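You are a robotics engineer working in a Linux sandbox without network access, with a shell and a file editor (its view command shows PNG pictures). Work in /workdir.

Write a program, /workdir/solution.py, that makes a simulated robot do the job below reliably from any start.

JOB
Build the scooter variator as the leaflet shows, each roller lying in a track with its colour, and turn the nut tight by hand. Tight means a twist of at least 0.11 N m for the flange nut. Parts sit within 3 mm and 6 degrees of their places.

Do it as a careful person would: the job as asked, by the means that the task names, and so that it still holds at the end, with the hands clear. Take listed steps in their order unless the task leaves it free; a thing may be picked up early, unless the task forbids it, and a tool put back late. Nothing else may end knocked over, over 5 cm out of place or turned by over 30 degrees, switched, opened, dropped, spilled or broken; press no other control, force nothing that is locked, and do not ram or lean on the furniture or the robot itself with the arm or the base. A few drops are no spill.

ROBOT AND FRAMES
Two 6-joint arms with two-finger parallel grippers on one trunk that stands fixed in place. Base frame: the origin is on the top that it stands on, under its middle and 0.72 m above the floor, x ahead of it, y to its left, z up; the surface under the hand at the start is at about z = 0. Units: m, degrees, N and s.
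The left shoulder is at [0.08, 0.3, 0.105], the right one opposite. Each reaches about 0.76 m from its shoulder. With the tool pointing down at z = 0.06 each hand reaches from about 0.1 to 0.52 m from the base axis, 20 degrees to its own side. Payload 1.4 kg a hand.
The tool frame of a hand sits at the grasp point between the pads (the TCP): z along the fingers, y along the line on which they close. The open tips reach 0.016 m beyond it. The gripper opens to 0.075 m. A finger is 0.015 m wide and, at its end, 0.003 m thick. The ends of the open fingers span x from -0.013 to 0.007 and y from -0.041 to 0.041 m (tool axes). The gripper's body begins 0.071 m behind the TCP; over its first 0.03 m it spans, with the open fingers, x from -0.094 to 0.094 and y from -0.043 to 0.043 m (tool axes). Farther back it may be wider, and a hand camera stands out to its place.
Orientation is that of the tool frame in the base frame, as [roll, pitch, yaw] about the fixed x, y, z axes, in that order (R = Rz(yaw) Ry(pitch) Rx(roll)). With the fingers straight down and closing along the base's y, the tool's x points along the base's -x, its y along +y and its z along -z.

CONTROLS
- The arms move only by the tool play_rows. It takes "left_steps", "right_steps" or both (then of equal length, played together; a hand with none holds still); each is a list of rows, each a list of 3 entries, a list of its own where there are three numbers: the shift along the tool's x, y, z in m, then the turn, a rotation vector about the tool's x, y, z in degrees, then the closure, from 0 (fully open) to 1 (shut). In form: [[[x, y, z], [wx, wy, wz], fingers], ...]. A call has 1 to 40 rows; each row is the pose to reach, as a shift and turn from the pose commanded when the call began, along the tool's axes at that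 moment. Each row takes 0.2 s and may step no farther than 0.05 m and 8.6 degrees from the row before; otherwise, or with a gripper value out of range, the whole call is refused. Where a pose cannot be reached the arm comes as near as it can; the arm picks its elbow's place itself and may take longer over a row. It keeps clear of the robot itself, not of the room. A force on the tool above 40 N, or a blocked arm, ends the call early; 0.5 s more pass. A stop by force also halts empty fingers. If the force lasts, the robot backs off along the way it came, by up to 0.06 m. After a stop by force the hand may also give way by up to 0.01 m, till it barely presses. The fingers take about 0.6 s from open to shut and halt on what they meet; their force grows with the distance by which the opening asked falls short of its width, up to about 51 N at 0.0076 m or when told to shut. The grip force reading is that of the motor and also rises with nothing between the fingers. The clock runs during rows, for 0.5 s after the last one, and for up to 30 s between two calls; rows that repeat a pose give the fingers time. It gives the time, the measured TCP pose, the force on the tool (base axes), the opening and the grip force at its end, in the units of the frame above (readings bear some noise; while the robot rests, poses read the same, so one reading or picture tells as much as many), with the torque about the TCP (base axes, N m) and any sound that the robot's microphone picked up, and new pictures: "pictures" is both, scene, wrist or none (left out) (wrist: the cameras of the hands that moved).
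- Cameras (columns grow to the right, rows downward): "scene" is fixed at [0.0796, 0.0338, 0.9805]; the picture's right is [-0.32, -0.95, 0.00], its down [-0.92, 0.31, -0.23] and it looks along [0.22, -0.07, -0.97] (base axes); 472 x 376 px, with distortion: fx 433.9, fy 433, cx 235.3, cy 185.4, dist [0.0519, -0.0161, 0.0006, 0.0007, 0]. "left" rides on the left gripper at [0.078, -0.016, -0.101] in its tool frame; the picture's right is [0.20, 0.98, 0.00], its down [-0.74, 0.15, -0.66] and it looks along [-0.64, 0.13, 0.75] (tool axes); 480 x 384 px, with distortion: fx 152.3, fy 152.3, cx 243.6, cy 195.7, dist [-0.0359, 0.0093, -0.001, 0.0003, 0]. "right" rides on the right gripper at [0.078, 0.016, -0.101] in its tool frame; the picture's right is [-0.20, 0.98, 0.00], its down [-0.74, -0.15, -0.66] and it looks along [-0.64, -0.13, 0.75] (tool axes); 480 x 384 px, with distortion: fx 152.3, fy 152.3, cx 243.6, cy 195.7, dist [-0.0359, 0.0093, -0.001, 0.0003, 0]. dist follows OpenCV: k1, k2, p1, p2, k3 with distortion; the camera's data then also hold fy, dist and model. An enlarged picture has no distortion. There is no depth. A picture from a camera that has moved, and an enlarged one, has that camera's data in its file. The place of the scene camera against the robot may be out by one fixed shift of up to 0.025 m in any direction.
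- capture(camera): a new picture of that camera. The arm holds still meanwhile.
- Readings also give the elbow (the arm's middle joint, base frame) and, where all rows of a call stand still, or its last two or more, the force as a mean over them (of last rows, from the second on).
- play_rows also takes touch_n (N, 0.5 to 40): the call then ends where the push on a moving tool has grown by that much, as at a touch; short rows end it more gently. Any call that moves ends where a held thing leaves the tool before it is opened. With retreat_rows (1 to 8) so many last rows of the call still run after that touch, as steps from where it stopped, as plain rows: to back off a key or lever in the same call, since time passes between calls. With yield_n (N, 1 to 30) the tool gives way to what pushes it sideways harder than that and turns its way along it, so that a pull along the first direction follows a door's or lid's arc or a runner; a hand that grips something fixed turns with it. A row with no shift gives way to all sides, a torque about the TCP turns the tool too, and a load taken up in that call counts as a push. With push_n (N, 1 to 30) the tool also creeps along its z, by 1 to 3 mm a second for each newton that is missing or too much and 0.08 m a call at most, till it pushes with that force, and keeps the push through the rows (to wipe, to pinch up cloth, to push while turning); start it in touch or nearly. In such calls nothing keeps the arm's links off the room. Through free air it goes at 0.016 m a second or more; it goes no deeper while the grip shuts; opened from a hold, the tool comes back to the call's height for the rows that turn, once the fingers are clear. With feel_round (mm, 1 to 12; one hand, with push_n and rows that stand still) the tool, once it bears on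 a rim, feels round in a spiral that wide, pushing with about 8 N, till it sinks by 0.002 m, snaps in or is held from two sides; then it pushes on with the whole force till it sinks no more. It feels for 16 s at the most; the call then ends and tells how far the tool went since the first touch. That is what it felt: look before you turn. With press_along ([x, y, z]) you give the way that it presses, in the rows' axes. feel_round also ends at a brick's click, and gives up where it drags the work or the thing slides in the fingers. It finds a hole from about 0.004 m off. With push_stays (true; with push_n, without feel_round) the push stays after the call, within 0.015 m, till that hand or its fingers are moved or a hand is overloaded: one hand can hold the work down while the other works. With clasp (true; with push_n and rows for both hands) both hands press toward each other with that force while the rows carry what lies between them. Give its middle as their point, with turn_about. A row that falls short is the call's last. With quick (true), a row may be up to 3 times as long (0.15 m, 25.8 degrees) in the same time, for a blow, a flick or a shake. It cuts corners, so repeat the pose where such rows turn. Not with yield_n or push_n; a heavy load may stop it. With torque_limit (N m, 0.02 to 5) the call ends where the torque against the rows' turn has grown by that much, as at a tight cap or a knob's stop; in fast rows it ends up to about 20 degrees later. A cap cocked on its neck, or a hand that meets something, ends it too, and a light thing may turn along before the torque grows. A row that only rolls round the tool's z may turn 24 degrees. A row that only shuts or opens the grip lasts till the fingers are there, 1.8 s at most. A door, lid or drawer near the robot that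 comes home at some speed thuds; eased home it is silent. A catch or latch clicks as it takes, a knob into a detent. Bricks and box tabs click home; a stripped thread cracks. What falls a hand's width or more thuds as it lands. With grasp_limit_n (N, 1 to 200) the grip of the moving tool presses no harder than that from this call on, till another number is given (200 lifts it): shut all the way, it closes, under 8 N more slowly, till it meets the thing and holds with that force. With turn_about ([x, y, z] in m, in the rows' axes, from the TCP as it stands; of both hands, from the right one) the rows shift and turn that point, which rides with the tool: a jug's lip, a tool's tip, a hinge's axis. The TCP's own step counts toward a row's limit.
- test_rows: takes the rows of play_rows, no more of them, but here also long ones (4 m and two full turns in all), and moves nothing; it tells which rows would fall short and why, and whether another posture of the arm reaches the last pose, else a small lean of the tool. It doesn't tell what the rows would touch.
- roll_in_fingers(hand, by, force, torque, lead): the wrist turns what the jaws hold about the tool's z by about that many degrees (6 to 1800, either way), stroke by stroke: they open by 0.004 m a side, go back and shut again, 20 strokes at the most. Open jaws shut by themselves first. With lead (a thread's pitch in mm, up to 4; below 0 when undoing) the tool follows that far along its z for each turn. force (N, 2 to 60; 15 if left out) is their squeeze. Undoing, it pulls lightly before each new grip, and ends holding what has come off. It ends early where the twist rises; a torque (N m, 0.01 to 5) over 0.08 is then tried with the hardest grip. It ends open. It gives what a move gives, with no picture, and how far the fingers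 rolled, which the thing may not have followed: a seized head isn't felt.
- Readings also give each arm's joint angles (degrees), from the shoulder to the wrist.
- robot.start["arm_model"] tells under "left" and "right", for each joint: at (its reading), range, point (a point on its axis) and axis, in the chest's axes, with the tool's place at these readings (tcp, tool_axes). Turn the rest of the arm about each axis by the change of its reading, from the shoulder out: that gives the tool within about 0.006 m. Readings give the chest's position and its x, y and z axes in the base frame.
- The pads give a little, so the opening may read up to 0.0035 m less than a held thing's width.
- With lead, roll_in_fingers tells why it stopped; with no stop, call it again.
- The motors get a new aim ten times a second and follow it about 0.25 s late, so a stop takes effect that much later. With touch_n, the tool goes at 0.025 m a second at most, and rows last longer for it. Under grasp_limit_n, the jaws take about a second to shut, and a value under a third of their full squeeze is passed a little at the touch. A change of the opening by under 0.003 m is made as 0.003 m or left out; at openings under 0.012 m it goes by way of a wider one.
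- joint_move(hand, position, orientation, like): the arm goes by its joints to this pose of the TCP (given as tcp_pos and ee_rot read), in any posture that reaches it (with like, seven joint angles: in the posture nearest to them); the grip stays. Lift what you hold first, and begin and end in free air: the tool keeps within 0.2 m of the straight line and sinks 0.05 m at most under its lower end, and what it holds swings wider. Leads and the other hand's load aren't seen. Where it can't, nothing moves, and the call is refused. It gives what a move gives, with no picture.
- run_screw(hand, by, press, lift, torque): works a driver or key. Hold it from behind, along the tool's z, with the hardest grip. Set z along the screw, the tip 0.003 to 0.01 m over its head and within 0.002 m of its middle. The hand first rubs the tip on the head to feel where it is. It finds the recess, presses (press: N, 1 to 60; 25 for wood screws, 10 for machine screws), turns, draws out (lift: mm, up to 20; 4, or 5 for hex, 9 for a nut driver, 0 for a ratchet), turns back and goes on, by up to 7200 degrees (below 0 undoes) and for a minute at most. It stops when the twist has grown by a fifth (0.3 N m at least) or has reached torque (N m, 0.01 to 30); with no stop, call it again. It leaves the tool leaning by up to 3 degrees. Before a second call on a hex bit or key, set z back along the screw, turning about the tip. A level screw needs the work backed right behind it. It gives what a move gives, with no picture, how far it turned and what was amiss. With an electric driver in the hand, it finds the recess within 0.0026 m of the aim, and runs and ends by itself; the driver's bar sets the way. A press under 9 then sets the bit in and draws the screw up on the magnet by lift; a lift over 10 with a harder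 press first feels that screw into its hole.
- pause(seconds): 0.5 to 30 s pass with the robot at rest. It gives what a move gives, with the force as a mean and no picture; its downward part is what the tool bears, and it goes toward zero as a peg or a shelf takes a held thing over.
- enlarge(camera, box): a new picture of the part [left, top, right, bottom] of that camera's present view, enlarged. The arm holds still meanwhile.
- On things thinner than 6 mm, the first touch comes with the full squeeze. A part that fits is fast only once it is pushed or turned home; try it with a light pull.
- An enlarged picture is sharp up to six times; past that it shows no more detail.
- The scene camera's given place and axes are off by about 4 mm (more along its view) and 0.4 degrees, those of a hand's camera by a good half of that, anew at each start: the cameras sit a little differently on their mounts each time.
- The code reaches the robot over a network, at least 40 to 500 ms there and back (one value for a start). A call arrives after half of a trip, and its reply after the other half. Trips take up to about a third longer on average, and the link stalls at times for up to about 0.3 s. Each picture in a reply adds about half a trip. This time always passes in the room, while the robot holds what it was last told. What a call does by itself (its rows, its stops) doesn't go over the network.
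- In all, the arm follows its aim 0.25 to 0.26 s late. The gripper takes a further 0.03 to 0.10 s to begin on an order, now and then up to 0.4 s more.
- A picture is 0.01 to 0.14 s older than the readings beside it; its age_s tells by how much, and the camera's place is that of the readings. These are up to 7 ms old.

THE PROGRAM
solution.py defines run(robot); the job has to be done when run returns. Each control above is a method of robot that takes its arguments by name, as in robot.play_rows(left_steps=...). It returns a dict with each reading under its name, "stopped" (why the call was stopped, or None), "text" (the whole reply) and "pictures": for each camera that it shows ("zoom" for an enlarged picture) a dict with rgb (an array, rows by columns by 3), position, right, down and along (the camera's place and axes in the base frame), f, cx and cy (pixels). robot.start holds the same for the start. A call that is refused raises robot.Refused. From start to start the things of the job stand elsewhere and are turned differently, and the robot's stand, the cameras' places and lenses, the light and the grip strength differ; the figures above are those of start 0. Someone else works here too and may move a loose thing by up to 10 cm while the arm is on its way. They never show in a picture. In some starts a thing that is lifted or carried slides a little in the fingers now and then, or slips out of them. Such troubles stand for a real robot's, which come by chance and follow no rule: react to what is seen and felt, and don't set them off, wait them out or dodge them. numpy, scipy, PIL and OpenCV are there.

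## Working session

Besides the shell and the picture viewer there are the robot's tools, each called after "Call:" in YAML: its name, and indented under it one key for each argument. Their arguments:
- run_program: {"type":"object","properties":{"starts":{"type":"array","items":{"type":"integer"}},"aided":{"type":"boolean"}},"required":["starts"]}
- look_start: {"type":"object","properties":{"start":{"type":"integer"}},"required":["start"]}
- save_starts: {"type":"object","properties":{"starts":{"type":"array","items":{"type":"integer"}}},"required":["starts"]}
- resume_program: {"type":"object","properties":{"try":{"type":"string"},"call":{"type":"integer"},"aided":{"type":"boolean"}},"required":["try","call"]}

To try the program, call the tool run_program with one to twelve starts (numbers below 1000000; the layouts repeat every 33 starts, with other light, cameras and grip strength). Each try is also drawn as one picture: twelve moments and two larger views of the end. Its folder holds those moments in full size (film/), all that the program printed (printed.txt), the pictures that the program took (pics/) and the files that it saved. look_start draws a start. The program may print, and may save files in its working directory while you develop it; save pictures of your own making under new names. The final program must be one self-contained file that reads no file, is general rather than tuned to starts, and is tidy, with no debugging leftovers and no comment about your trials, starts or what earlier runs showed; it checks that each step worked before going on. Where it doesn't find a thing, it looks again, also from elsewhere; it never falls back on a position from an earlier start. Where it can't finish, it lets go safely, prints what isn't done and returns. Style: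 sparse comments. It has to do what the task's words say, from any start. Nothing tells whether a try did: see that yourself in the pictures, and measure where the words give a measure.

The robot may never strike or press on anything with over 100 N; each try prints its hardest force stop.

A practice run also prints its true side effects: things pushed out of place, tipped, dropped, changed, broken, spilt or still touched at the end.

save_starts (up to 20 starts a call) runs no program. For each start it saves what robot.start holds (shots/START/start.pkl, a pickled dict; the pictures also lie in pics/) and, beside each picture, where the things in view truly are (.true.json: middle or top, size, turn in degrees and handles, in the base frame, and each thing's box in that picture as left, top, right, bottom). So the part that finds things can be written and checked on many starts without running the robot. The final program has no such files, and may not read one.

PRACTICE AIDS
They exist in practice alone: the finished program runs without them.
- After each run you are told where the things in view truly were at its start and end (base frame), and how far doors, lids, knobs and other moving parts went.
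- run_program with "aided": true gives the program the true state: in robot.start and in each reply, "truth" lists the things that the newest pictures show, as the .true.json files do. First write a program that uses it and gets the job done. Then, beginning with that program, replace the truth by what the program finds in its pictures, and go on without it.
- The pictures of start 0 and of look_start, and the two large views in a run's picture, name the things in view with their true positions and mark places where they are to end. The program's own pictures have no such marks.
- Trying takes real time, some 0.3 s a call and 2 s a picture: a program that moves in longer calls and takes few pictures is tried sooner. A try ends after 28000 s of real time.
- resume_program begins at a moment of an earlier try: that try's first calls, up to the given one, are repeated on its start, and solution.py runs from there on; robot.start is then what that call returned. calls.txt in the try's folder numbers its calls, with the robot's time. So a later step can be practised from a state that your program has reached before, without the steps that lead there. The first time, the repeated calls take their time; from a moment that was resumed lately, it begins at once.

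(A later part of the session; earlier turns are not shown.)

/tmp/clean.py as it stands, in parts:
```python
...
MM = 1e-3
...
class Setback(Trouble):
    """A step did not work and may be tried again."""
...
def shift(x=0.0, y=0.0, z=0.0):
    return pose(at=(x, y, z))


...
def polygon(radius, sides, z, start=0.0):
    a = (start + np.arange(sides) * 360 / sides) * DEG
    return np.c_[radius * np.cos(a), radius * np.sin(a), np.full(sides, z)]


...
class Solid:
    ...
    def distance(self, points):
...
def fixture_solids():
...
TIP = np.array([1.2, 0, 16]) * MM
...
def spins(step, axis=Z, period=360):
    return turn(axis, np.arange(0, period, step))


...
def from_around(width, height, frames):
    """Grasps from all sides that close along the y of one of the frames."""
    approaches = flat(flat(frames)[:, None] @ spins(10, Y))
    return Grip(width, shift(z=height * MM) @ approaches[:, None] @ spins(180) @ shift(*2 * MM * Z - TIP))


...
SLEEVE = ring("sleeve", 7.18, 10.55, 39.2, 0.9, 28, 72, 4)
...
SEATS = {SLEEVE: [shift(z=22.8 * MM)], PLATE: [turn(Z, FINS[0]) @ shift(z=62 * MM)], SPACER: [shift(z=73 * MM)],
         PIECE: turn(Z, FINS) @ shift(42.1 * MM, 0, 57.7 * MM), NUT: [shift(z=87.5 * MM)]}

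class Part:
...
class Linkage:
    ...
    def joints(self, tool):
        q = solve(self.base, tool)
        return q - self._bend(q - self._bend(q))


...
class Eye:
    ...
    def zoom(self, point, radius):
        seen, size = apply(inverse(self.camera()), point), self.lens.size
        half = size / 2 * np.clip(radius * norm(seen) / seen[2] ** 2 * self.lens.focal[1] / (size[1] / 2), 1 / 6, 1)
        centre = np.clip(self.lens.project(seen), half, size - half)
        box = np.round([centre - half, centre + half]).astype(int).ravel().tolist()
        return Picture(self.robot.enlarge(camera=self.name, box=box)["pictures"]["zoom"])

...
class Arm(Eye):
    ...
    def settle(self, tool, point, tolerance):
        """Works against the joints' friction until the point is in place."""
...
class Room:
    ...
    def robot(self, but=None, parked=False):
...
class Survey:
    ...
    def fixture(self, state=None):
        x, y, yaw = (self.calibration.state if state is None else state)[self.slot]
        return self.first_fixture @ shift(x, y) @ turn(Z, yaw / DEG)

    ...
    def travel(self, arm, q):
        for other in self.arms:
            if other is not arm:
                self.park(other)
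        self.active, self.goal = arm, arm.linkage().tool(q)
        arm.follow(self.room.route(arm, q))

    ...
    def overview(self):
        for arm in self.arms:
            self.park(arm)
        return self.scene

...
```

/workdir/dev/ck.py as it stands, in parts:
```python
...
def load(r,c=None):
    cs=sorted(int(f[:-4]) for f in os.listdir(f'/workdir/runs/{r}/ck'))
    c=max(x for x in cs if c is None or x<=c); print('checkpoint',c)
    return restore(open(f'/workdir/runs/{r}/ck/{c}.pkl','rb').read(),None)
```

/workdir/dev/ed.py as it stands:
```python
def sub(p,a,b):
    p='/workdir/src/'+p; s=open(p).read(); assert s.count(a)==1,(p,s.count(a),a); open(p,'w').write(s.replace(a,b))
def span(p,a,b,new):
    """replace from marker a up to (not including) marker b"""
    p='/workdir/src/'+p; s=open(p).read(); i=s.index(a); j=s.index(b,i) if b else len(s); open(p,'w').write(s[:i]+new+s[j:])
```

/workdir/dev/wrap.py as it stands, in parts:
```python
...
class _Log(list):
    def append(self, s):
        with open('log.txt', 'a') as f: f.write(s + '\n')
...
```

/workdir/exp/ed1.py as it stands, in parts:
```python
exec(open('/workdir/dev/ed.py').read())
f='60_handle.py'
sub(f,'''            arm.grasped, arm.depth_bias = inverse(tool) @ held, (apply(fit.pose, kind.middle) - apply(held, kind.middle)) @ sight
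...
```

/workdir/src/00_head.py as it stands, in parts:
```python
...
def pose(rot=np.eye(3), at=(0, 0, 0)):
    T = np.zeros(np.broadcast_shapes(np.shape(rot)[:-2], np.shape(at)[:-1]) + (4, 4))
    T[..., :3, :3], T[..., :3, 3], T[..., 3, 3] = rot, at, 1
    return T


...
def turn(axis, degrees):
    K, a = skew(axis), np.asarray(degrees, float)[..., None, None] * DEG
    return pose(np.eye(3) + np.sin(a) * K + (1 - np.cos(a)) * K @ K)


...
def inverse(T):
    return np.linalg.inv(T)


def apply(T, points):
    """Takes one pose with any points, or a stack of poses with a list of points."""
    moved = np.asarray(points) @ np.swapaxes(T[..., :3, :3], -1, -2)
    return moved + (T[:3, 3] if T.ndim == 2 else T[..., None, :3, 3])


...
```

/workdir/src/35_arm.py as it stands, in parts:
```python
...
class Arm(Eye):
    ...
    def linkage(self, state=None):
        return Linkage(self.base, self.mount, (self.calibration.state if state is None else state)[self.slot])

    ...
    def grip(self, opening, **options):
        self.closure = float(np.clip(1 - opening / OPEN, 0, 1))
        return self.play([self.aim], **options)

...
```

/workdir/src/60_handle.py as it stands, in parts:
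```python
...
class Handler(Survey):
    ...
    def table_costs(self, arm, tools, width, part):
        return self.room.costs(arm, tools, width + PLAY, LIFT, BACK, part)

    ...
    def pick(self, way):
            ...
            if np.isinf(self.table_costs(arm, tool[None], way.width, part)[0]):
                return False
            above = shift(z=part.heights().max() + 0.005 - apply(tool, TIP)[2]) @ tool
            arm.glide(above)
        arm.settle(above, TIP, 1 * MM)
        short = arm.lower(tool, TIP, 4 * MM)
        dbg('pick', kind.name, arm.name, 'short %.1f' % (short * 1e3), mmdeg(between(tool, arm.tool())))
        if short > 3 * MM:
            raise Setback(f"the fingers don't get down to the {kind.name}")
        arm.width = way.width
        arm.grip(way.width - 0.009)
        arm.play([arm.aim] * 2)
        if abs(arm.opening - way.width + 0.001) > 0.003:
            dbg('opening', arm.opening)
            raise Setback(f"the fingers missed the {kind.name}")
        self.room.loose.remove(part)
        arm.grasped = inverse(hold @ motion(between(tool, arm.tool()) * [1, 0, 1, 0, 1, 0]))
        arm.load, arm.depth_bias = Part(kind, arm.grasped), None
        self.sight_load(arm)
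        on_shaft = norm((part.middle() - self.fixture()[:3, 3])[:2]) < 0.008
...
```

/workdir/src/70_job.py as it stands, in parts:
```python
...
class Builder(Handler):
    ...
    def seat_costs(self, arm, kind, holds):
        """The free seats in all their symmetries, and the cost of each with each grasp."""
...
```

```bash
cd /workdir && cat src/15_models.py src/20_vision.py src/12_solid.py; cat mk.sh mkr.sh dev/wrap.py
```

```text
# ---------------------------------------------------------------- models, sizes in mm

TRACKS = 30 + 60 * np.arange(6)
FINS = 60 + 120 * np.arange(3)
SHAFT_TOP = 95.1 * MM


def fixture_shape():
    """The pulley half, clamped on its base plate around the shaft."""
    s = Shape(2)

    def bolt(x, y, top):
        s.frame = shift(x * MM, y * MM)
        s.loop(polygon(5.45, 6, top))
        s.ring(6.38, top - 5.35)
        s.hull(polygon(5.45, 6, top), polygon(5.45, 6, top - 5.35))

    for radius, z in (52.43, 58.04), (56, 57.2), (56, 36.9), (11.54, 50.2), (14.97, 49.55), (4.75, 95.1):
        s.ring(radius, z)
    for sizes in [(52.43, 56, 37, 57.2), (0, 56, 37, 42.5), (11.54, 15, 42, 49.7),
                  (0, 7, 42, 74), (0, 5.9, 74, 94), (0, 4.7, 90, 95.1)]:
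        s.tube(*sizes)
    s.barrel(6.96, 53, 73)
    s.barrel(5.96, 77, 92)
    s.loop(rectangle(-80, 80, 80, 6))
    s.hull(rectangle(-80, 80, 80, 6), rectangle(-80, 80, 80, 0))
    for x, y, _ in rectangle(-69.06, 69.06, 69.06, 0):
        bolt(x, y, 13)
    for a in TRACKS:
        s.frame = turn(Z, a)
        s.line((27.05, -7.58, 43.2), (27.05, 7.58, 43.2))
        s.line((44, -7.58, 51), (52.08, -7.58, 54.7), (52.08, 7.58, 54.7), (44, 7.58, 51))
        s.hull(rectangle(27.05, 52.08, 7.58, 43.2), rectangle(52, 52.08, 7.58, 54.7))
        for side in -1, 1:
            s.line((20, side * 9.14, 52.2), (50, side * 9.14, 52.2))
            s.line((20, side * 10.3, 52.1), (50, side * 10.3, 52.1))
            section = (8, 42), (8, 49.7), (9.14, 52.2), (10.3, 52.1), (10.3, 42)
            s.hull([(r, side * y, z) for r in (18, 51) for y, z in section])
        s.frame = s.frame @ shift(44 * MM, 0, 51 * MM) @ turn(Y, -24.7)
        s.ring(4.06, 0)
    for a in FINS:
        s.frame = turn(Z, a)
        inner, outer = 42.03, 52.63
        for y in -2, 2:
            s.line((inner, y, 51), (inner, y, 67.05), (outer, y, 67.05), (outer, y, 51))
            s.line((inner, y, 67.05), (inner, 0.34 * y, 70.2), (outer, 0.34 * y, 70.2), (outer, y, 67.05))
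        s.hull(rectangle(inner, outer, 2, 42), rectangle(inner, outer, 2, 67.05), rectangle(inner, outer, 0.68, 70.2))
        s.frame = turn(Z, a + 30)
        s.loop(rectangle(53.2, 69.1, 6.6, 61.75))
        s.hull(rectangle(53.2, 69.1, 6.6, 61.75), rectangle(53.2, 69.1, 6.6, 58))
        s.hull(rectangle(59, 69.1, 7, 58), rectangle(59, 69.1, 7, 6))
        bolt(*apply(s.frame, [63.1, 0, 0])[:2], 67.8)
    return s


def fixture_solids():
    solids = [Solid(pose(), 0, 6, half=(80, 80)), Solid(pose(), 0, 52.2, 56), Solid(pose(), 0, 58, 56, wall=3.6),
              Solid(pose(), 0, 74, 7), Solid(pose(), 0, 95.1, 6)]
    solids += [Solid(shift(*corner * MM), 0, 13, 6.4) for corner in rectangle(-69, 69, 69, 0)]
    for a in FINS:
        post = turn(Z, a + 30) @ shift(62 * MM)
        solids += [Solid(turn(Z, a) @ shift(47.3 * MM), 0, 70.2, half=(5.3, 2)),
                   Solid(post, 0, 62, half=(8.5, 7)), Solid(post, 0, 68, 7)]
    return solids


def finger_corners(side, opening):
    """Front and back edges of a finger, inside and outside, from the tip up: 4 x 4 points in mm."""
    levels = [(16, -4, 0, 3.1), (6, -14.5, 0.15, 4.9), (-10.45, -29, 1, 7.95), (-40, -57, 2.7, 19.9)]
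    points = [[(6.5, inner, z), (6.5, outer, z), (back, inner + 2.5, z), (back, inner, z)]
              for z, back, inner, outer in levels]
    return (np.array(points) + Y * opening / MM / 2) * [1, side, 1]


def finger_shape(opening):
    s = Shape(1)
    for side in -1, 1:
        c = finger_corners(side, opening)
        s.line(*c[[0, 2, 3], 1])
        s.line(*c[1:, 3])
        s.line(c[0, 0], c[0, 1])
        s.hull(*c[:3])
        s.hull(*c[2:], c[3] + 1.2 * (c[3] - c[2]))
    return s


def ring_shape(inner, outer, height, bevel):
    s = Shape(1)
    for z in 0.8, height - 0.8:
        s.ring(inner, z)
    for z in bevel, height - bevel:
        s.ring(outer, z)
    s.barrel(outer, 1.5, height - 1.5)
    s.tube(inner, outer, bevel, height - bevel)
    return s


def roller_shape():
    """Its axis is y and its origin is its middle."""
    s = Shape(1)
    s.frame = turn(X, 90)
    for side in -1, 1:
        s.ring(8.96, side * 6.1)
        s.ring(8, side * 7)
        s.ring(6.4, side * 7)
    s.barrel(8.96, -6, 6)
    s.tube(0, 8.96, -6.1, 6.1)
    s.tube(0, 8, -7, 7)
    return s


def plate_shape():
    """It has a notch at +x."""
    s = Shape(2)
    for radius, z in (13.63, 11.15), (7.03, 11.15), (14, 3.15):
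        s.ring(radius, z)
    s.tube(7.03, 13.63, 3, 11.15)
    s.tube(7.03, 36.5, 0, 3.1)
    a = np.linspace(7.86, 112.14, 7) * DEG
    rim = np.c_[50.65 * np.cos(a), 50.65 * np.sin(a), 0 * a + 3.15]
    for notch in 0, 120, 240:
        s.frame = turn(Z, notch)
        s.line(rim[0] * [1, -1, 1], (36.55, -6.92, 3.15), (37.15, 0, 3.15), (36.55, 6.92, 3.15), *rim)
        s.hull(rim, rim * [1, 1, 0], [(12, 7, 3.1), (0, 14, 3.1)])
        for rib in 30, 90:
            s.frame = turn(Z, notch + rib)
            s.loop(rectangle(16.8, 45.45, 4.4, 3.4))
    return s


def piece_shape():
    """Its slot opens toward +x."""
    def outline(back, front, half, slot, z):
        corners = [(back, half), (front, half), (front, slot), (-1.57, slot)]
        return np.array([(x, -y, z) for x, y in corners] + [(x, y, z) for x, y in corners[::-1]])

    s = Shape(1)
    top, chin = outline(-7, 7, 9.03, 2.46, 17), outline(-7, 7, 9.03, 2.46, 7.5)
    neck, knee = outline(-5.43, 7, 6.75, 2.46, 7.5), outline(-5.43, 7, 6.75, 2.46, 3.3)
    foot = outline(-4.1, 7, 5.15, 3.7, 0)
    s.loop(top)
    for level in chin, foot:
        s.line(*level[5:], *level[:3])
    for i in 0, 1, 2, 5, 6, 7:
        s.line(top[i], chin[i])
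        s.line(neck[i], knee[i], foot[i])
    for block in [0, 1, 2, 3], [4, 5, 6, 7], [0, 3, 4, 7]:
        s.hull(top[block], chin[block])
        s.hull(neck[block], knee[block], foot[block])
    return s


def nut_shape():
    """Two of its flats face along y."""
    s = Shape(1)
    shoulder, root = polygon(9.85, 6, 10.85), polygon(9.85, 6, 2.45)
    for corners in polygon(6.38, 6, 12), shoulder, root:
        s.loop(corners)
    for a, b in zip(shoulder, root):
        s.line(a, b)
    s.ring(12, 1.9)
    s.ring(6.4, 0)
    s.hull(root, shoulder, polygon(8.6, 6, 12))
    s.tube(0, 12, 0, 1.9)
    return s
# ---------------------------------------------------------------- pictures

class Picture:
    """An undistorted picture. Points are given in its camera's frame."""

    def __init__(self, data):
        self.focal = np.array([data["f"], data.get("fy", data["f"])], float)
        self.centre = np.array([data["cx"], data["cy"]], float)
        self.stated = pose(rigid([data["right"], data["down"], data["along"]]), data["position"])
        rgb = np.ascontiguousarray(data["rgb"], np.uint8)
        if data.get("dist") is not None:
            K = np.array([[self.focal[0], 0, self.centre[0]], [0, self.focal[1], self.centre[1]], [0, 0, 1]])
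            dist = np.array(data["dist"], float)
            grid = cv2.initUndistortRectifyMap(K, dist, None, K, rgb.shape[1::-1], cv2.CV_32FC1)
            rgb = cv2.remap(rgb, *grid, cv2.INTER_CUBIC, borderMode=cv2.BORDER_REPLICATE)
        self.size = np.array(rgb.shape[1::-1])
        self.rgb = cv2.GaussianBlur(rgb.astype(np.float32), (0, 0), 0.8)
        self.slopes = [cv2.Sobel(self.rgb, -1, 1 - i, i, scale=1 / 8) for i in (0, 1)]
        self.grain = max(0.25, float(np.percentile(norm(self.slopes[0]), 40)))
        self.channels = {}

    def project(self, points):
        return points[..., :2] / np.maximum(points[..., 2:], 1e-4) * self.focal + self.centre

    def rays(self, pixels):
        xy = (np.asarray(pixels, float) - self.centre) / self.focal
        return np.concatenate([xy, np.ones_like(xy[..., :1])], -1)

    def inside(self, pixels, margin=3):
        return ((pixels > margin) & (pixels < self.size - 1 - margin)).all(-1)

    @staticmethod
    def sample(image, pixels):
        grid = pixels.reshape(len(pixels), -1, 2).astype(np.float32)
        values = cv2.remap(image, grid[..., 0], grid[..., 1], cv2.INTER_LINEAR, borderMode=cv2.BORDER_REPLICATE)
        return values.reshape(pixels.shape[:-1] + image.shape[2:])

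    def colours(self, points):
        return self.sample(self.rgb, self.project(points))

    def channel(self, k):
        """Half-size map of how well edges with the k-th of eight directions show."""
        if k not in self.channels:
            c, s = np.cos(k * np.pi / 8), np.sin(k * np.pi / 8)
            gx, gy = self.slopes
            clear = norm(gx * c + gy * s) - 1.5 * norm(gx * s - gy * c) - 1.5 * self.grain
            clear = np.clip(clear / (5 * self.grain), 0, 1).astype(np.float32)
            self.channels[k] = cv2.GaussianBlur(cv2.dilate(clear, np.ones((3, 3))), (0, 0), 1.5)[::2, ::2]
        return self.channels[k]

    def outline(self, shape, T, blockers=()):
        """The visible edge points of a shape at T, with their normals in the picture."""
        eye = inverse(T)[:3, 3]
        points, tangents = shape.edges(eye)
        seen = apply(T, points)
        pixels = self.project(seen)
        along = self.project(seen + 0.1 * MM * tangents @ T[:3, :3].T) - pixels
        keep = self.inside(pixels) & (seen[:, 2] > 0.02) & (norm(along) * seen[:, 2] > 0.025 * MM * self.focal[0])
        keep[keep] = ~shape.hides(eye, points[keep], -0.2 * MM)
        for other, U, grow in blockers:
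            back = inverse(U)
            keep[keep] = ~other.hides(back[:3, 3], apply(back, seen[keep]), grow)
        return points[keep], unit(along[keep])[:, ::-1] * [1, -1]

    def contrast(self, shape, T):
        """The share of a shape's silhouette along which it differs from what lies around."""
        seen = apply(T, shape.edges(inverse(T)[:3, 3])[0])
        corners = cv2.convexHull(self.project(seen).astype(np.float32))[:, 0]
        corners = np.vstack([corners, corners[:1]])
        run = np.r_[0, norm(np.diff(corners, axis=0)).cumsum()]
        rim = np.stack([np.interp(np.linspace(0, run[-1], 48, endpoint=False), run, c) for c in corners.T], -1)
        out = unit(rim - rim.mean(0)) * max(2, 1.8 * MM * self.focal[0] / seen[:, 2].mean())
        inner, outer = (np.log(self.sample(self.rgb, rim + k * out) + 6) for k in (-1, 1.5))
        return (norm(inner - outer) > 0.2).mean()

    def crossings(self, pixels, normals, reach):
        """Offsets and strengths of the three best edges across each normal."""
        offsets = np.arange(-np.ceil(reach) - 1, np.ceil(reach) + 1.1, 0.5)
        beside = normals[:, None, None, ::-1] * [1, -1] * np.array([-2.0, 0, 2])[:, None]
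        grid = pixels[:, None, None] + offsets[:, None, None] * normals[:, None, None] + beside
        gx, gy = (self.sample(g, grid).mean(2) for g in self.slopes)
        nx, ny = normals[:, 0, None, None], normals[:, 1, None, None]
        across, along = norm(gx * nx + gy * ny), norm(gx * ny - gy * nx)
        a, b, c = across[:, :-2], across[:, 1:-1], across[:, 2:]
        peak = (b > a) & (b >= c) & (b > 2.2 * self.grain) & (b > 1.8 * along[:, 1:-1])
        where = offsets[1:-1] + 0.25 * (a - c) / np.minimum(a - 2 * b + c, -1e-6) * peak
        strength = np.where(peak, b / self.grain, 0)
        best = np.argsort(-strength, 1)[:, :3]
        return np.take_along_axis(where, best, 1), np.take_along_axis(strength, best, 1)

    def match(self, shape, T, blockers, reach):
        """Rows of a least-squares fit: slopes by the pose, offsets of the nearest edges, weights."""
        points, normals = self.outline(shape, T, blockers)
        if not len(points):
            return np.zeros((0, 6)), np.zeros(0), np.zeros(0)
        seen = apply(T, points)
        where, strength = self.crossings(self.project(seen), normals, reach)
        worth = np.minimum(1, strength / 10) * np.minimum(1, 3 * strength / (strength[:, :1] + 1e-9))
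        worth *= np.clip(1 - (where / (reach + 0.5)) ** 2, 0, 1) ** 2
        pick = np.arange(len(points)), worth.argmax(1)
        n = normals * self.focal / seen[:, 2:]
        slope = np.c_[n, -(n * seen[:, :2]).sum(1) / seen[:, 2]] @ T[:3, :3]
        return np.c_[slope, np.cross(points, slope)], where[pick], worth[pick]


class Fit:
    """A shape's pose in the camera's frame, refined on the edges in the pictures."""

    def __init__(self, pictures, shape, start, prior, covariance, blockers=(), reach=6):
        known, T = np.linalg.inv(covariance), start
        for r in [reach] * 3 + [max(2.5, reach / 2)] * 3 + [2.5] * 2 + [1.5] * 2:
            rows = [p.match(shape, T, blockers, r) for p in pictures]
            J, offset, weight = (np.concatenate(c) for c in zip(*rows))
            # Errors along an edge go together, so many points count for little more than few.
            scaled = weight * min(1, 40 / (weight.sum() + 1e-9)) / 0.35 ** 2
            self.information = J.T @ (J * scaled[:, None])
            pull = J.T @ (scaled * offset) + known @ between(T, prior)
            T = T @ motion(np.linalg.solve(self.information + known, pull))
        self.pose, self.covariance = T, np.linalg.inv(self.information + known)
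        self.count = int(((weight > 0.1) & (np.abs(offset) < 1)).sum())
        self.share = self.count / max(len(offset), 12)
        self.merit = self.count - 0.45 * max(len(offset), 12)

    def weight(self, noise):
        """What the fit tells, given errors of that covariance which more edges would not reduce."""
        return self.information @ np.linalg.inv(np.eye(6) + noise @ self.information)

    def fused(self, prior, covariance, radius):
        """The likeliest pose of a thing of that radius; its apparent size says little about how far off it is."""
        sight = np.r_[inverse(self.pose)[:3, 3] * 0.1 * MM / radius, 0, 0, 0]
        weight = self.weight(spread(0.15, 0.2 * MM / radius / DEG) + np.outer(sight, sight))
        return prior @ motion(np.linalg.solve(weight + np.linalg.inv(covariance), weight @ between(prior, self.pose)))


def search(picture, shape, poses, reach, blockers=()):
    """Slides each pose across the picture by up to reach; gives (score, slid pose, pose), the best first."""
    results, channels = [], {}
    for T in poses:
        points, normals = picture.outline(shape, T, blockers)
        if len(points) < 12:
            continue
        some = np.linspace(0, len(points) - 1, min(len(points), 160)).astype(int)
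        seen, normals = apply(T, points[some]), normals[some]
        depth = np.median(seen[:, 2])
        n = int(min(reach / depth * picture.focal[0], 300) / 2) + 1
        bins = np.round(np.arctan2(normals[:, 1], normals[:, 0]) / np.pi * 8).astype(int) % 8
        total = np.zeros((2 * n + 1, 2 * n + 1), np.float32)
        for (u, v), k in zip(np.round(picture.project(seen) / 2).astype(int), bins):
            if (k, n) not in channels:
                channels[k, n] = np.pad(picture.channel(k), n)
            total += channels[k, n][v:v + 2 * n + 1, u:u + 2 * n + 1]
        v, u = np.unravel_index(total.argmax(), total.shape)
        slide = 2 * np.array([u - n, v - n]) / picture.focal * depth
        results.append((total[v, u] / max(len(seen), 30), shift(*slide) @ T, T))
    return sorted(results, key=lambda r: -r[0])


class Solid:
    """An obstacle: a prism whose plan is a rectangle with a round margin, or only its wall. Sizes in mm."""

    def __init__(self, T, z0, z1, radius=0.0, half=(0, 0), wall=None):
        self.pose, self.back, self.sizes = T, inverse(T), (z0, z1, radius, half, wall)

    def moved(self, T):
        return Solid(T @ self.pose, *self.sizes)

    def distance(self, points):
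        z0, z1, radius, half, wall = self.sizes
        p = apply(self.back, points) / MM
        x, y = np.abs(p[..., 0]) - half[0], np.abs(p[..., 1]) - half[1]
        side = np.hypot(x.clip(0), y.clip(0)) + np.maximum(x, y).clip(None, 0) - radius
        if wall:
            side = np.maximum(side, -side - wall)
        end = np.maximum(z0 - p[..., 2], p[..., 2] - z1)
        return (np.hypot(side.clip(0), end.clip(0)) + np.maximum(side, end).clip(None, 0)) * MM


#!/bin/bash
cd /workdir; cat src/*.py dev/wrap.py "$@" > solution.py; python -c "import ast;ast.parse(open('/workdir/solution.py').read())"
#!/bin/bash
# mkr.sh RUN CALL exp.py : exp.py defines go(B, robot)
cd /workdir; (cat src/*.py dev/wrap.py $3; echo; echo "import base64,zlib"; python -c "
import base64,zlib;print('BLOB=zlib.decompress(base64.b64decode(%r))'%base64.b64encode(zlib.compress(open('runs/$1/ck/$2.pkl','rb').read())))"
echo "def _run(robot): NCALL[0]=$2; go(restore(BLOB,robot),robot)") > solution.py; python -c "import ast;ast.parse(open('/workdir/solution.py').read())"; ls -la solution.py


# ======== development only
import pickle, time, os
np.set_printoptions(precision=2, suppress=True, linewidth=170)
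_Fit = Fit.__init__
FITS = []
def _overlay(pic, shape, T, bl, label):
    P, N = pic.outline(shape, T, bl)
    im = ((pic.rgb / 255).clip(0, 1) ** .7 * 255).astype(np.uint8)
    if len(P):
        uv = pic.project(apply(T, P)); _, o, w = pic.match(shape, T, bl, 1.5)
        for p, oo, ww in zip(uv, o, w):
            cv2.circle(im, tuple(np.round(p * 16).astype(int)), 9, (255, 255, 0) if ww > .1 and abs(oo) < 1 else (255, 0, 255), -1, cv2.LINE_AA, 4)
    im = np.ascontiguousarray(im[::-1, ::-1]); cv2.putText(im, label, (3, 14), 0, .5, (255, 255, 255), 1)
    return im
def _init(self, pictures, shape, start, prior, covariance, blockers=(), reach=6):
    _Fit(self, pictures, shape, start, prior, covariance, blockers, reach)
    name = next((k.name for k in STOCK if k.shape is shape), 'fixture' if shape is FIXTURE else 'other')
    self.n = len(FITS); FITS.append(name)
    os.makedirs('fits', exist_ok=True)
    cv2.imwrite(f'fits/{self.n:03d}.jpg', _overlay(pictures[0], shape, self.pose, blockers, f'{self.n} {name} {self.share:.2f} {self.count}')[..., ::-1])
    LOG.append(f'fit {self.n} {name} share {self.share:.2f} n {self.count} moved {between(prior, self.pose) * np.r_[[1e3] * 3, [1 / DEG] * 3]}')
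Fit.__init__ = _init
class _Log(list):
    def append(self, s):
        with open('log.txt', 'a') as f: f.write(s + '\n')
LOG = _Log()
def dbg(*a): LOG.append(' '.join(str(x) for x in a))
def mmdeg(s): return np.asarray(s) * np.r_[[1e3] * 3, [1 / DEG] * 3]
NCALL = [0]
class _P(pickle.Pickler):
    def persistent_id(self, o):
        if isinstance(o, _Robot): return 'robot'
        if isinstance(o, Kind): return o.name
        if isinstance(o, (Chart, Picture)) and getattr(o, 'keep', 0) == 0 and isinstance(o, Chart): return 'none'
    def reducer_override(self, o):
        if type(o).__name__ in globals() and type(o) is globals()[type(o).__name__] and hasattr(o, '__dict__') and not isinstance(o, (type, Rotation)):
            d = {k: v for k, v in o.__dict__.items() if k not in ('wide', 'channels', 'rgb', 'slopes')}
            return dict, ({'__cls': type(o).__name__},), None, None, iter(d.items())
        return NotImplemented
def restore(blob, robot):
    import io
    class U(pickle.Unpickler):
        def persistent_load(self, n): return robot if n == 'robot' else None if n == 'none' else next(k for k in STOCK if k.name == n)
    memo = {}
    def back(o):
        if isinstance(o, dict) and '__cls' in o:
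            if id(o) not in memo:
                memo[id(o)] = n = object.__new__(globals()[o['__cls']]); n.__dict__.update({k: back(v) for k, v in o.items() if k != '__cls'})
            return memo[id(o)]
        if isinstance(o, (list, tuple)):
            if id(o) not in memo: memo[id(o)] = type(o)(back(v) for v in o)
            return memo[id(o)]
        return o
    raw = U(io.BytesIO(blob)).load()
    return back(raw)
def checkpoint(builder):
    os.makedirs('ck', exist_ok=True)
    with open(f'ck/{NCALL[0]}.pkl', 'wb') as f: _P(f).dump(builder)
    dbg('CHECK calls', NCALL[0], 'built', len(builder.room.built), 'cpu', round(time.process_time()))
class _Robot:
    def __init__(self, robot): self._r = robot; self.start = robot.start; self.Refused = robot.Refused
    def __getattr__(self, name):
        f = getattr(self._r, name)
        def call(**k):
            r = f(**k); NCALL[0] += 1
            if r.get('stopped') or 'sound' in str(list(r)) or name == 'roll_in_fingers': dbg('CALL', NCALL[0], name, r.get('stopped'), '|', r['text'][:200 + 900 * (name == 'roll_in_fingers')].replace('\n', ' '), [(a, b) for a, b in r.items() if 'sound' in a])
            return r
        return call
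_run = run
def run(robot):
    try: _run(_Robot(robot))
    except Exception as e:
        import traceback; dbg(traceback.format_exc()); print('FAILED', repr(e)); robot.pause(seconds=3); robot.capture(camera='scene')
```

```bash
cd /workdir && cp -r src old/src_035 && python - <<'E'
exec(open('dev/ed.py').read())
sub('25_kinds.py','shift(42.1 * MM, 0, 57.7 * MM)','shift(42.5 * MM, 0, 57.7 * MM)')
sub('60_handle.py','''            raise Setback(f"the fingers don't get down to the {kind.name}")
''','''            raise Setback(f"the fingers don't get down to the {kind.name}")
        if short < -1.5 * MM:
            arm.settle(tool, TIP, 1.5 * MM)
''')
E
python dev/clean.py; ls runs | tail -30; cat dev/sb.sh; ls exp
```

```text
unused globals set()
unused attributes set()
1942 lines
031_start22
031_start24
031_start25
031_start26
031_start28
032_start29
032_start30
032_start31
032_start32
032_start34
032_start35
032_start42
032_start46
033_start207
033_start238
033_start271
033_start348
034_start271
034_start304
035_start400
035_start401
035_start402
035_start404
035_start407
035_start408
035_start409
035_start410
036_start408
037_start408
038_start408
#!/bin/bash
# sb.sh RUNDIR [before]
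grep -v '^fit\|^low \|^ident\|^CHECK\|^twist\|^stroke' runs/$1/log.txt | cut -c1-${3:-170} | grep -B${2:-4} 'SETBACK\|SLID\|BLOCKED\|NOT HOME\|Traceback\|RELAY'
a1.py
a2.py
a3.py
can.py
d1.py
d2.py
e1.py
e2.py
e3.py
e4.py
e5.py
e6.py
e7.py
e8.py
ed1.py
fixtures.pkl
idn.py
k1.py
lay.py
n1.py
n2.py
nb1.py
ov.py
piece.py
reach.py
sc.pkl
sc.py
sc2.py
sc3.py
sc4.py
sc5.py
st.py
tr.py
tr2.py
tr3.py
x_cross.py
```

```bash
cd /workdir && grep -h -B3 -A3 "slipped" runs/03[1-5]*/log.txt runs/02*/log.txt 2>/dev/null | grep -v "^fit" | head -60; grep -l "slipped" runs/*/printed.txt
```

```text
load sleeve 0.83 130 raw [-1.08 -0.02  1.95 -0.32  0.25 -0.  ] w 20.0
CHECK calls 87 built 0 cpu 19
CALL 88 play_rows stopped in row 6 (left hand): the held thing left the tool; the commanded pose is now the measured one | clock: 138.5 left_tcp_pos: [0.3597, 0.067, 0.1359] left_ee_rot: [-178.9, -0.3, -109.4] left_wrist_force: [1.2, -0.2, 0.5] left_torque: [0.02, 0.02, -0.02] left_gripper_width: 0.0129 left_finger_force: []
SETBACK the sleeve slipped call 89 tip [363.    72.08 119.62] fixture [302.4   55.99]
--
SETBACK the sleeve can't be made out in the fingers call 81 tip [420.64 102.67  58.34] fixture [302.86  54.66]
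CALL 82 play_rows stopped in row 1 (left hand): the held thing left the tool; the commanded pose is now the measured one | clock: 153.0 left_tcp_pos: [0.417, 0.0981, 0.0785] left_ee_rot: [179.5, 0.5, -101.9] left_wrist_force: [-1.7, 1.4, -2.7] left_torque: [0.0, -0.02, 0.0] left_gripper_width: 0.0127 left_finger_force: 0. []
SETBACK the sleeve slipped call 83 tip [420.54 101.98  63.12] fixture [302.86  54.66]
runs/019_start2/printed.txt
runs/020_start8/printed.txt
runs/033_start238/printed.txt
runs/035_start404/printed.txt
```

```bash
cd /workdir && for r in 400 401 402 407 409 410; do echo $r; grep -m3 -n "CHECK\|^plan" runs/035_start$r/log.txt; done; cat exp/piece.py | head -30; ls runs/035_start400; cat runs/035_start400/printed.txt | head -40
```

```text
400
115:CHECK calls 139 built 0 cpu 27
116:plan sleeve 1.8 left lean 0.0 tilt 0.0
138:CHECK calls 156 built 0 cpu 29
401
85:CHECK calls 71 built 0 cpu 17
86:plan sleeve 2.0 left lean 10.0 tilt 0.0
108:CHECK calls 90 built 0 cpu 19
402
74:CHECK calls 68 built 0 cpu 17
75:plan sleeve 1.9 right lean 0.0 tilt 0.0
101:CHECK calls 86 built 0 cpu 19
407
89:CHECK calls 78 built 0 cpu 19
90:plan sleeve 1.4 right lean 0.0 tilt 0.0
112:CHECK calls 94 built 0 cpu 21
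409
80:CHECK calls 71 built 0 cpu 17
81:plan sleeve 1.5 left lean 0.0 tilt 0.0
103:CHECK calls 91 built 0 cpu 19
410
93:CHECK calls 89 built 0 cpu 21
94:plan sleeve 2.3 left lean 10.0 tilt 0.0
116:CHECK calls 106 built 0 cpu 23
def where(B, arm, seat0, tag):
    fit = B.fit_load(arm, spread([3, 0.5, 3], [1, 8, 1]))
    fx = B.look_at_fixture(arm)
    pic = arm.zoom(apply(fx @ seat0, 0.008 * Z), 0.022)
    cv2.imwrite(f'z_{tag}.png', np.ascontiguousarray(((pic.rgb / 255).clip(0, 1) ** .7 * 255).astype(np.uint8)[::-1, ::-1, ::-1]))
    return (mmdeg(between(fx @ seat0, arm.tool() @ arm.load.pose)).round(1), mmdeg(between(fx @ seat0, arm.camera() @ fit.pose)).round(1) if fit else None)
def go(B, robot):
    arm = B.active; kind = arm.load.kind
    seats, costs = B.seat_costs(arm, kind, inverse(arm.load.pose)[None])
    seat = seats[costs.argmin()]
    over = shift(z=kind.drop + kind.rise)
    B.travel(arm, arm.linkage().joints(over @ B.fixture() @ seat @ inverse(arm.load.pose)))
    note = arm.note
    for i in range(2):
        tool = B.line_up(arm, seat, 0)
        foot = arm.load.pose[:3, 3]
        R = (B.fixture() @ seat)[:3, :3]
        def noting(reply):
            note(reply); m, a = arm.miss(tool, foot)
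            print('  ', (-m @ R * 1e3).round(1), (-a @ R * 1e3).round(1), 'F', (np.array(reply[arm.name + '_wrist_force']) @ R).round(), reply[arm.name + '_finger_force']); return reply
        arm.note = noting
        try:
            arm.lower(shift(z=kind.mouth - 0.006) @ tool, foot)
            arm.press(shift(z=-0.003) @ tool, foot, 18 * MM)
        except Setback as e:
            print(e)
        arm.note = note
        print(*where(B, arm, seat, f'{i}'))
        arm.glide(over @ tool)
calls.txt
ck
film
film.png
fits
log.txt
pics
printed.txt
solution.py
The variator is built and its nut is tight.
```

```bash
cd /workdir && cat > exp/drop.py <<'E'
def drop(B, r, a, z):
    arm = B.active; kind = arm.load.kind
    seats, costs = B.seat_costs(arm, kind, inverse(arm.load.pose)[None])
    seat = seats[costs.argmin()]
    tool = B.fixture() @ seat @ inverse(arm.load.pose)
    tool = shift(*(B.fixture()[:3, :3] @ turn(Z, a)[:3, 0] * r * MM + (z * MM - seat[2, 3]) * Z)) @ tool
    B.travel(arm, arm.linkage().joints(tool))
    arm.load = None
    arm.grip(arm.width + 0.004)
    arm.robot.pause(seconds=2)
E
cat > exp/drop1.py <<'E'
def go(B, robot):
    drop(B, 35, 20, 100)
    B.overview()
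    B.scene.zoom(apply(B.fixture(), 0.03 * Z), 0.13)
E
cat exp/drop.py exp/drop1.py > /tmp/x.py; ./mkr.sh 035_start402 86 /tmp/x.py
```

```text
-rw-r--r-- 1 agent agent 133718 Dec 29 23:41 solution.py
```

Call:
resume_program:
  try: "035_start402"
  call: 86

```text
start 402: the program ran to its end; ended at 159 s after 6 calls; force stops 0; side effects: none; picture: runs/039_start402/film.png
truly, at the start (base frame, m): long steel sleeve middle [0.24, 0.126, 0.019], turned 51.0 degrees; red roller middle [0.188, 0.3, 0.019], turned -175.0 degrees; red roller middle [0.193, 0.246, 0.019], turned -175.0 degrees; red roller middle [0.198, 0.191, 0.019], turned -175.0 degrees; green roller middle [0.406, 0.259, 0.019], turned -173.0 degrees; green roller middle [0.413, 0.205, 0.019], turned -173.0 degrees; green roller middle [0.42, 0.15, 0.019], turned -173.0 degrees; notched ramp plate middle [0.352, -0.374, 0.006], turned 65.0 degrees; white slide piece middle [0.412, 0.032, 0.009], turned -88.0 degrees; white slide piece middle [0.298, -0.264, 0.009], turned 32.0 degrees; white slide piece middle [0.169, -0.104, 0.009], turned -40.0 degrees; short black spacer middle [0.185, 0.009, 0.004], turned 150.0 degrees; flange nut middle [0.222, -0.255, 0.006], turned -44.0 degrees; grooved roller strip middle [0.413, 0.205, 0.006], turned -83.0 degrees; grooved roller strip middle [0.193, 0.246, 0.006], turned -85.0 degrees; leaflet middle [0.576, 0.025, 0.133], turned -87.0 degrees
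truly, at the end (base frame, m): long steel sleeve middle [0.304, 0.016, 0.063], turned 54.0 degrees; red roller middle [0.188, 0.3, 0.019], turned -175.0 degrees; red roller middle [0.193, 0.246, 0.019], turned -175.0 degrees; red roller middle [0.198, 0.191, 0.019], turned -175.0 degrees; green roller middle [0.406, 0.259, 0.019], turned -173.0 degrees; green roller middle [0.413, 0.205, 0.019], turned -173.0 degrees; green roller middle [0.42, 0.15, 0.019], turned -173.0 degrees; notched ramp plate middle [0.352, -0.374, 0.006], turned 65.0 degrees; white slide piece middle [0.412, 0.032, 0.009], turned -88.0 degrees; white slide piece middle [0.298, -0.264, 0.009], turned 32.0 degrees; white slide piece middle [0.169, -0.104, 0.009], turned -40.0 degrees; short black spacer middle [0.185, 0.009, 0.004], turned 150.0 degrees; flange nut middle [0.222, -0.255, 0.006], turned -44.0 degrees; grooved roller strip middle [0.193, 0.246, 0.006], turned -85.0 degrees; grooved roller strip middle [0.413, 0.205, 0.006], turned -83.0 degrees
```

```bash
cd /workdir && ls runs/039_start402/pics; cat dev/pics.py; cat dev/mont.py
```

```text
108_zoom.json
108_zoom.png
116_zoom.json
116_zoom.png
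import sys, cv2, numpy as np, glob
out, cols, w, run = sys.argv[1], int(sys.argv[2]), int(sys.argv[3]), sys.argv[4]
ims = []
for n in sys.argv[5:]:
    for f in sorted(glob.glob(f'/workdir/runs/{run}/pics/{int(n):03d}_*.png')):
        im = cv2.imread(f)
        if 'scene' not in f: im = np.ascontiguousarray(im[::-1, ::-1])
        im = cv2.resize(im, (w, int(w * .8)), interpolation=cv2.INTER_AREA); im = ((im / 255.) ** .75 * 255).astype(np.uint8)
        cv2.putText(im, n, (3, 14), 0, .5, (0, 255, 255), 1); ims.append(im)
while len(ims) % cols: ims.append(0 * ims[0])
cv2.imwrite(out, np.vstack([np.hstack(ims[i:i + cols]) for i in range(0, len(ims), cols)]))
import cv2, numpy as np
def mont(files, out, cols, scale, labels=None):
    ims = [cv2.resize(cv2.imread(f), (int(480 * scale), int(384 * scale)), interpolation=cv2.INTER_AREA) for f in files]
    for im, l in zip(ims, labels or []): cv2.putText(im, l, (3, 28), 0, .5, (0, 255, 255), 1)
    while len(ims) % cols: ims.append(0 * ims[0])
    cv2.imwrite(out, np.vstack([np.hstack(ims[i:i + cols]) for i in range(0, len(ims), cols)]))
```

```bash
cd /workdir && python dev/pics.py view/z.png 2 480 039_start402 116; cat runs/039_start402/calls.txt | tail -8 | cut -c1-200; cat runs/039_start402/log.txt | head
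```

```text
85 139.2 s play_rows
86 139.5 s enlarge
87 148.5 s play_rows
88 149.8 s play_rows
89 152.6 s pause
90 157.2 s play_rows
91 158.3 s joint_move
92 158.6 s enlargecat: runs/039_start402/log.txt: No such file or directory
```

View /workdir/view/z.png

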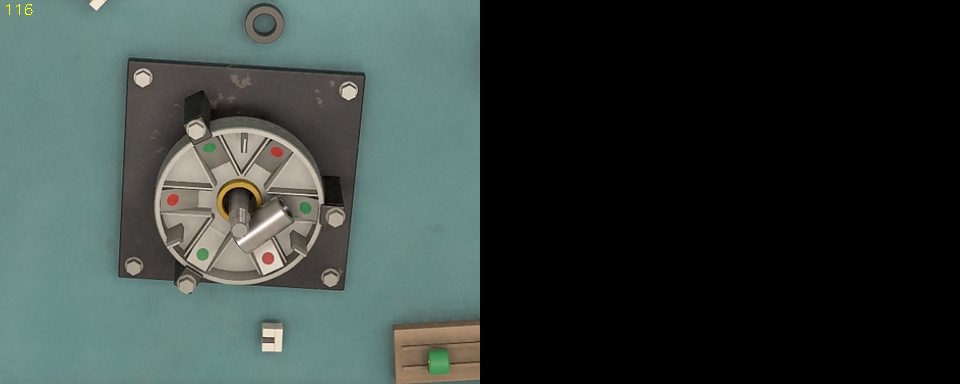

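```bash
cd /workdir && cat src/10_shape.py | head -80; cat dev/ck.py; cat dev/ed.py
```

```text
# ---------------------------------------------------------------- shapes

def polygon(radius, sides, z, start=0.0):
    a = (start + np.arange(sides) * 360 / sides) * DEG
    return np.c_[radius * np.cos(a), radius * np.sin(a), np.full(sides, z)]


def rectangle(x0, x1, y, z):
    return np.array([[x0, -y, z], [x1, -y, z], [x1, y, z], [x0, y, z]], float)


class Shape:
    """The edges that a thing shows and the solids that hide them. Sizes are given in mm."""

    def __init__(self, step):
        self.step, self.frame = step, pose()
        self.points, self.tangents = np.zeros((0, 3)), np.zeros((0, 3))
        self.barrels, self.hulls, self.tubes = [], [], []

    def _add(self, points, tangents):
        self.points = np.vstack([self.points, apply(self.frame, points * MM)])
        self.tangents = np.vstack([self.tangents, unit(tangents) @ self.frame[:3, :3].T])

    def _samples(self, length):
        n = max(1, int(length / self.step))
        return (np.arange(n) + 0.5) / n

    def line(self, *corners):
        for a, b in zip(np.array(corners[:-1], float), np.array(corners[1:], float)):
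            t = 0.06 + 0.88 * self._samples(norm(b - a))
            self._add(a + t[:, None] * (b - a), np.tile(b - a, (len(t), 1)))

    def loop(self, corners):
        self.line(*corners, corners[0])

    def ring(self, radius, z, start=0, end=360):
        a = (start + (end - start) * self._samples(radius * (end - start) * DEG)) * DEG
        self._add(np.c_[radius * np.cos(a), radius * np.sin(a), 0 * a + z], np.c_[-np.sin(a), np.cos(a), 0 * a])

    def barrel(self, radius, z0, z1):
        self.barrels.append((self.frame, radius * MM, (z0 + (z1 - z0) * self._samples(z1 - z0)) * MM))

    def hull(self, *corners):
        planes = ConvexHull(apply(self.frame, np.vstack(corners) * MM)).equations
        self.hulls.append(np.unique(planes.round(7), axis=0))

    def tube(self, inner, outer, z0, z1):
        self.tubes.append((inverse(self.frame), np.array([inner, outer, z0, z1]) * MM))

    def edges(self, eye):
        points, tangents = [self.points], [self.tangents]
        for frame, radius, heights in self.barrels:
            e = apply(inverse(frame), eye)
            half = np.arccos(min(1, radius / max(norm(e[:2]), 1e-6)))
            for a in np.arctan2(e[1], e[0]) + np.array([-half, half]):
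                points.append(apply(frame, heights[:, None] * Z + [radius * np.cos(a), radius * np.sin(a), 0]))
                tangents.append(np.tile(frame[:3, 2], (len(heights), 1)))
        return np.vstack(points), np.vstack(tangents)

    def hides(self, eye, points, grow):
        """Which of the points the solids, grown by so much, hide from the eye."""
        hidden = np.zeros(len(points), bool)
        for planes in self.hulls:
            near = planes[:, :3] @ eye + planes[:, 3] - grow
            rise = (points - eye) @ planes[:, :3].T
            t = -near / np.where(np.abs(rise) < 1e-12, 1e-12, rise)
            hidden |= np.where(rise < 0, t, 0).max(1).clip(0) < np.where(rise < 0, 1, t).min(1).clip(None, 1)
        for back, (inner, outer, z0, z1) in self.tubes:
            e = apply(back, eye)
            d = apply(back, points) - e
            t = np.sort((np.array([z0 - grow, z1 + grow]) - e[2]) / (d[:, 2:] + 1e-12), 1).clip(0, 1)
            closest = (-(d[:, :2] @ e[:2]) / (norm(d[:, :2]) ** 2 + 1e-12)).clip(t[:, 0], t[:, 1])
            r = [norm(e[:2] + s[:, None] * d[:, :2]) for s in (t[:, 0], t[:, 1], closest)]
            hidden |= (t[:, 1] > t[:, 0]) & (r[2] < outer + grow) & (np.maximum(r[0], r[1]) > inner - grow)
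        return hidden


exec(open('/workdir/dev/lib.py').read())
import os,time
run=None
_w=open('/workdir/dev/wrap.py').read().replace('Fit.__init__ = _init','')
exec(_w[:_w.index('_run = run')])
def dbg(*a): print(*a)
def load(r,c=None):
    cs=sorted(int(f[:-4]) for f in os.listdir(f'/workdir/runs/{r}/ck'))
    c=max(x for x in cs if c is None or x<=c); print('checkpoint',c)
    return restore(open(f'/workdir/runs/{r}/ck/{c}.pkl','rb').read(),None)
def sub(p,a,b):
    p='/workdir/src/'+p; s=open(p).read(); assert s.count(a)==1,(p,s.count(a),a); open(p,'w').write(s.replace(a,b))
def span(p,a,b,new):
    """replace from marker a up to (not including) marker b"""
    p='/workdir/src/'+p; s=open(p).read(); i=s.index(a); j=s.index(b,i) if b else len(s); open(p,'w').write(s[:i]+new+s[j:])
```

```bash
cd /workdir && cat > exp/feas.py <<'E'
exec(open('/workdir/dev/ck.py').read())
rng = np.random.default_rng(0)
G = {'mid': from_around(21.1, 19.6, spins(15, Z, 180)),
     'off': from_around(21.1, 19.6, pose(at=[(0,0,-.013),(0,0,.013)])[:, None] @ spins(15, Z, 180)),
     'ends': from_around(39.2, 19.6, turn(X, 90))}
for run, c in ('035_start402', 68), ('035_start400', 139), ('035_start409', 71):
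    B = load(run, c)
    B.room.loose = [p for p in B.room.loose if p.kind is not SLEEVE]
    fx = B.fixture(); print(fx[:2, 3])
    for name, zc, rs in ('bowl', 62.9, (0, 50)), ('base', 16.6, (55, 90)):
        res = []
        while len(res) < 25:
            r, a, yaw = np.sqrt(rng.uniform(rs[0] ** 2, rs[1] ** 2)), rng.uniform(0, 360), rng.uniform(0, 180)
            T = turn(Z, a) @ shift(r * MM, 0, zc * MM) @ turn(Z, yaw) @ turn(Y, 90) @ shift(z=-19.6 * MM)
            if np.abs(apply(T, SLEEVE.middle)[:2]).max() > 0.08: continue
            pts = apply(T, np.vstack([polygon(10.5, 16, z) for z in np.linspace(0, 39.2, 8)]) * MM)
            if min(s.distance(pts).min() for s in fixture_solids()[(2 if name == 'base' else 1):]) < 0: continue
            part = Part(SLEEVE, fx @ T)
            res.append([min(B.table_costs(arm, part.pose @ g.holds, g.width, part).min() for arm in B.arms) for g in G.values()])
        res = np.isfinite(res); print(name, res.mean(0), 'mid|ends', res[:, [0, 2]].any(1).mean(), 'mid|off', res[:, :2].any(1).mean(), 'any', res.any(1).mean())
E
time python exp/feas.py
```

```text
checkpoint 68
[ 0.29 -0.  ]
bowl [0.6  0.92 0.8 ] mid|ends 1.0 mid|off 0.92 any 1.0
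base [0.8  0.96 0.76] mid|ends 0.96 mid|off 0.96 any 1.0
checkpoint 139
[0.3  0.05]
bowl [0.68 0.96 0.72] mid|ends 0.96 mid|off 0.96 any 1.0
base [0.76 0.88 0.76] mid|ends 1.0 mid|off 0.88 any 1.0
checkpoint 71
[0.25 0.1 ]
bowl [0.52 0.96 0.84] mid|ends 1.0 mid|off 0.96 any 1.0
base [0.84 0.92 0.76] mid|ends 1.0 mid|off 0.92 any 1.0
real	1m13.653s
user	1m13.469s
sys	0m0.063s
```

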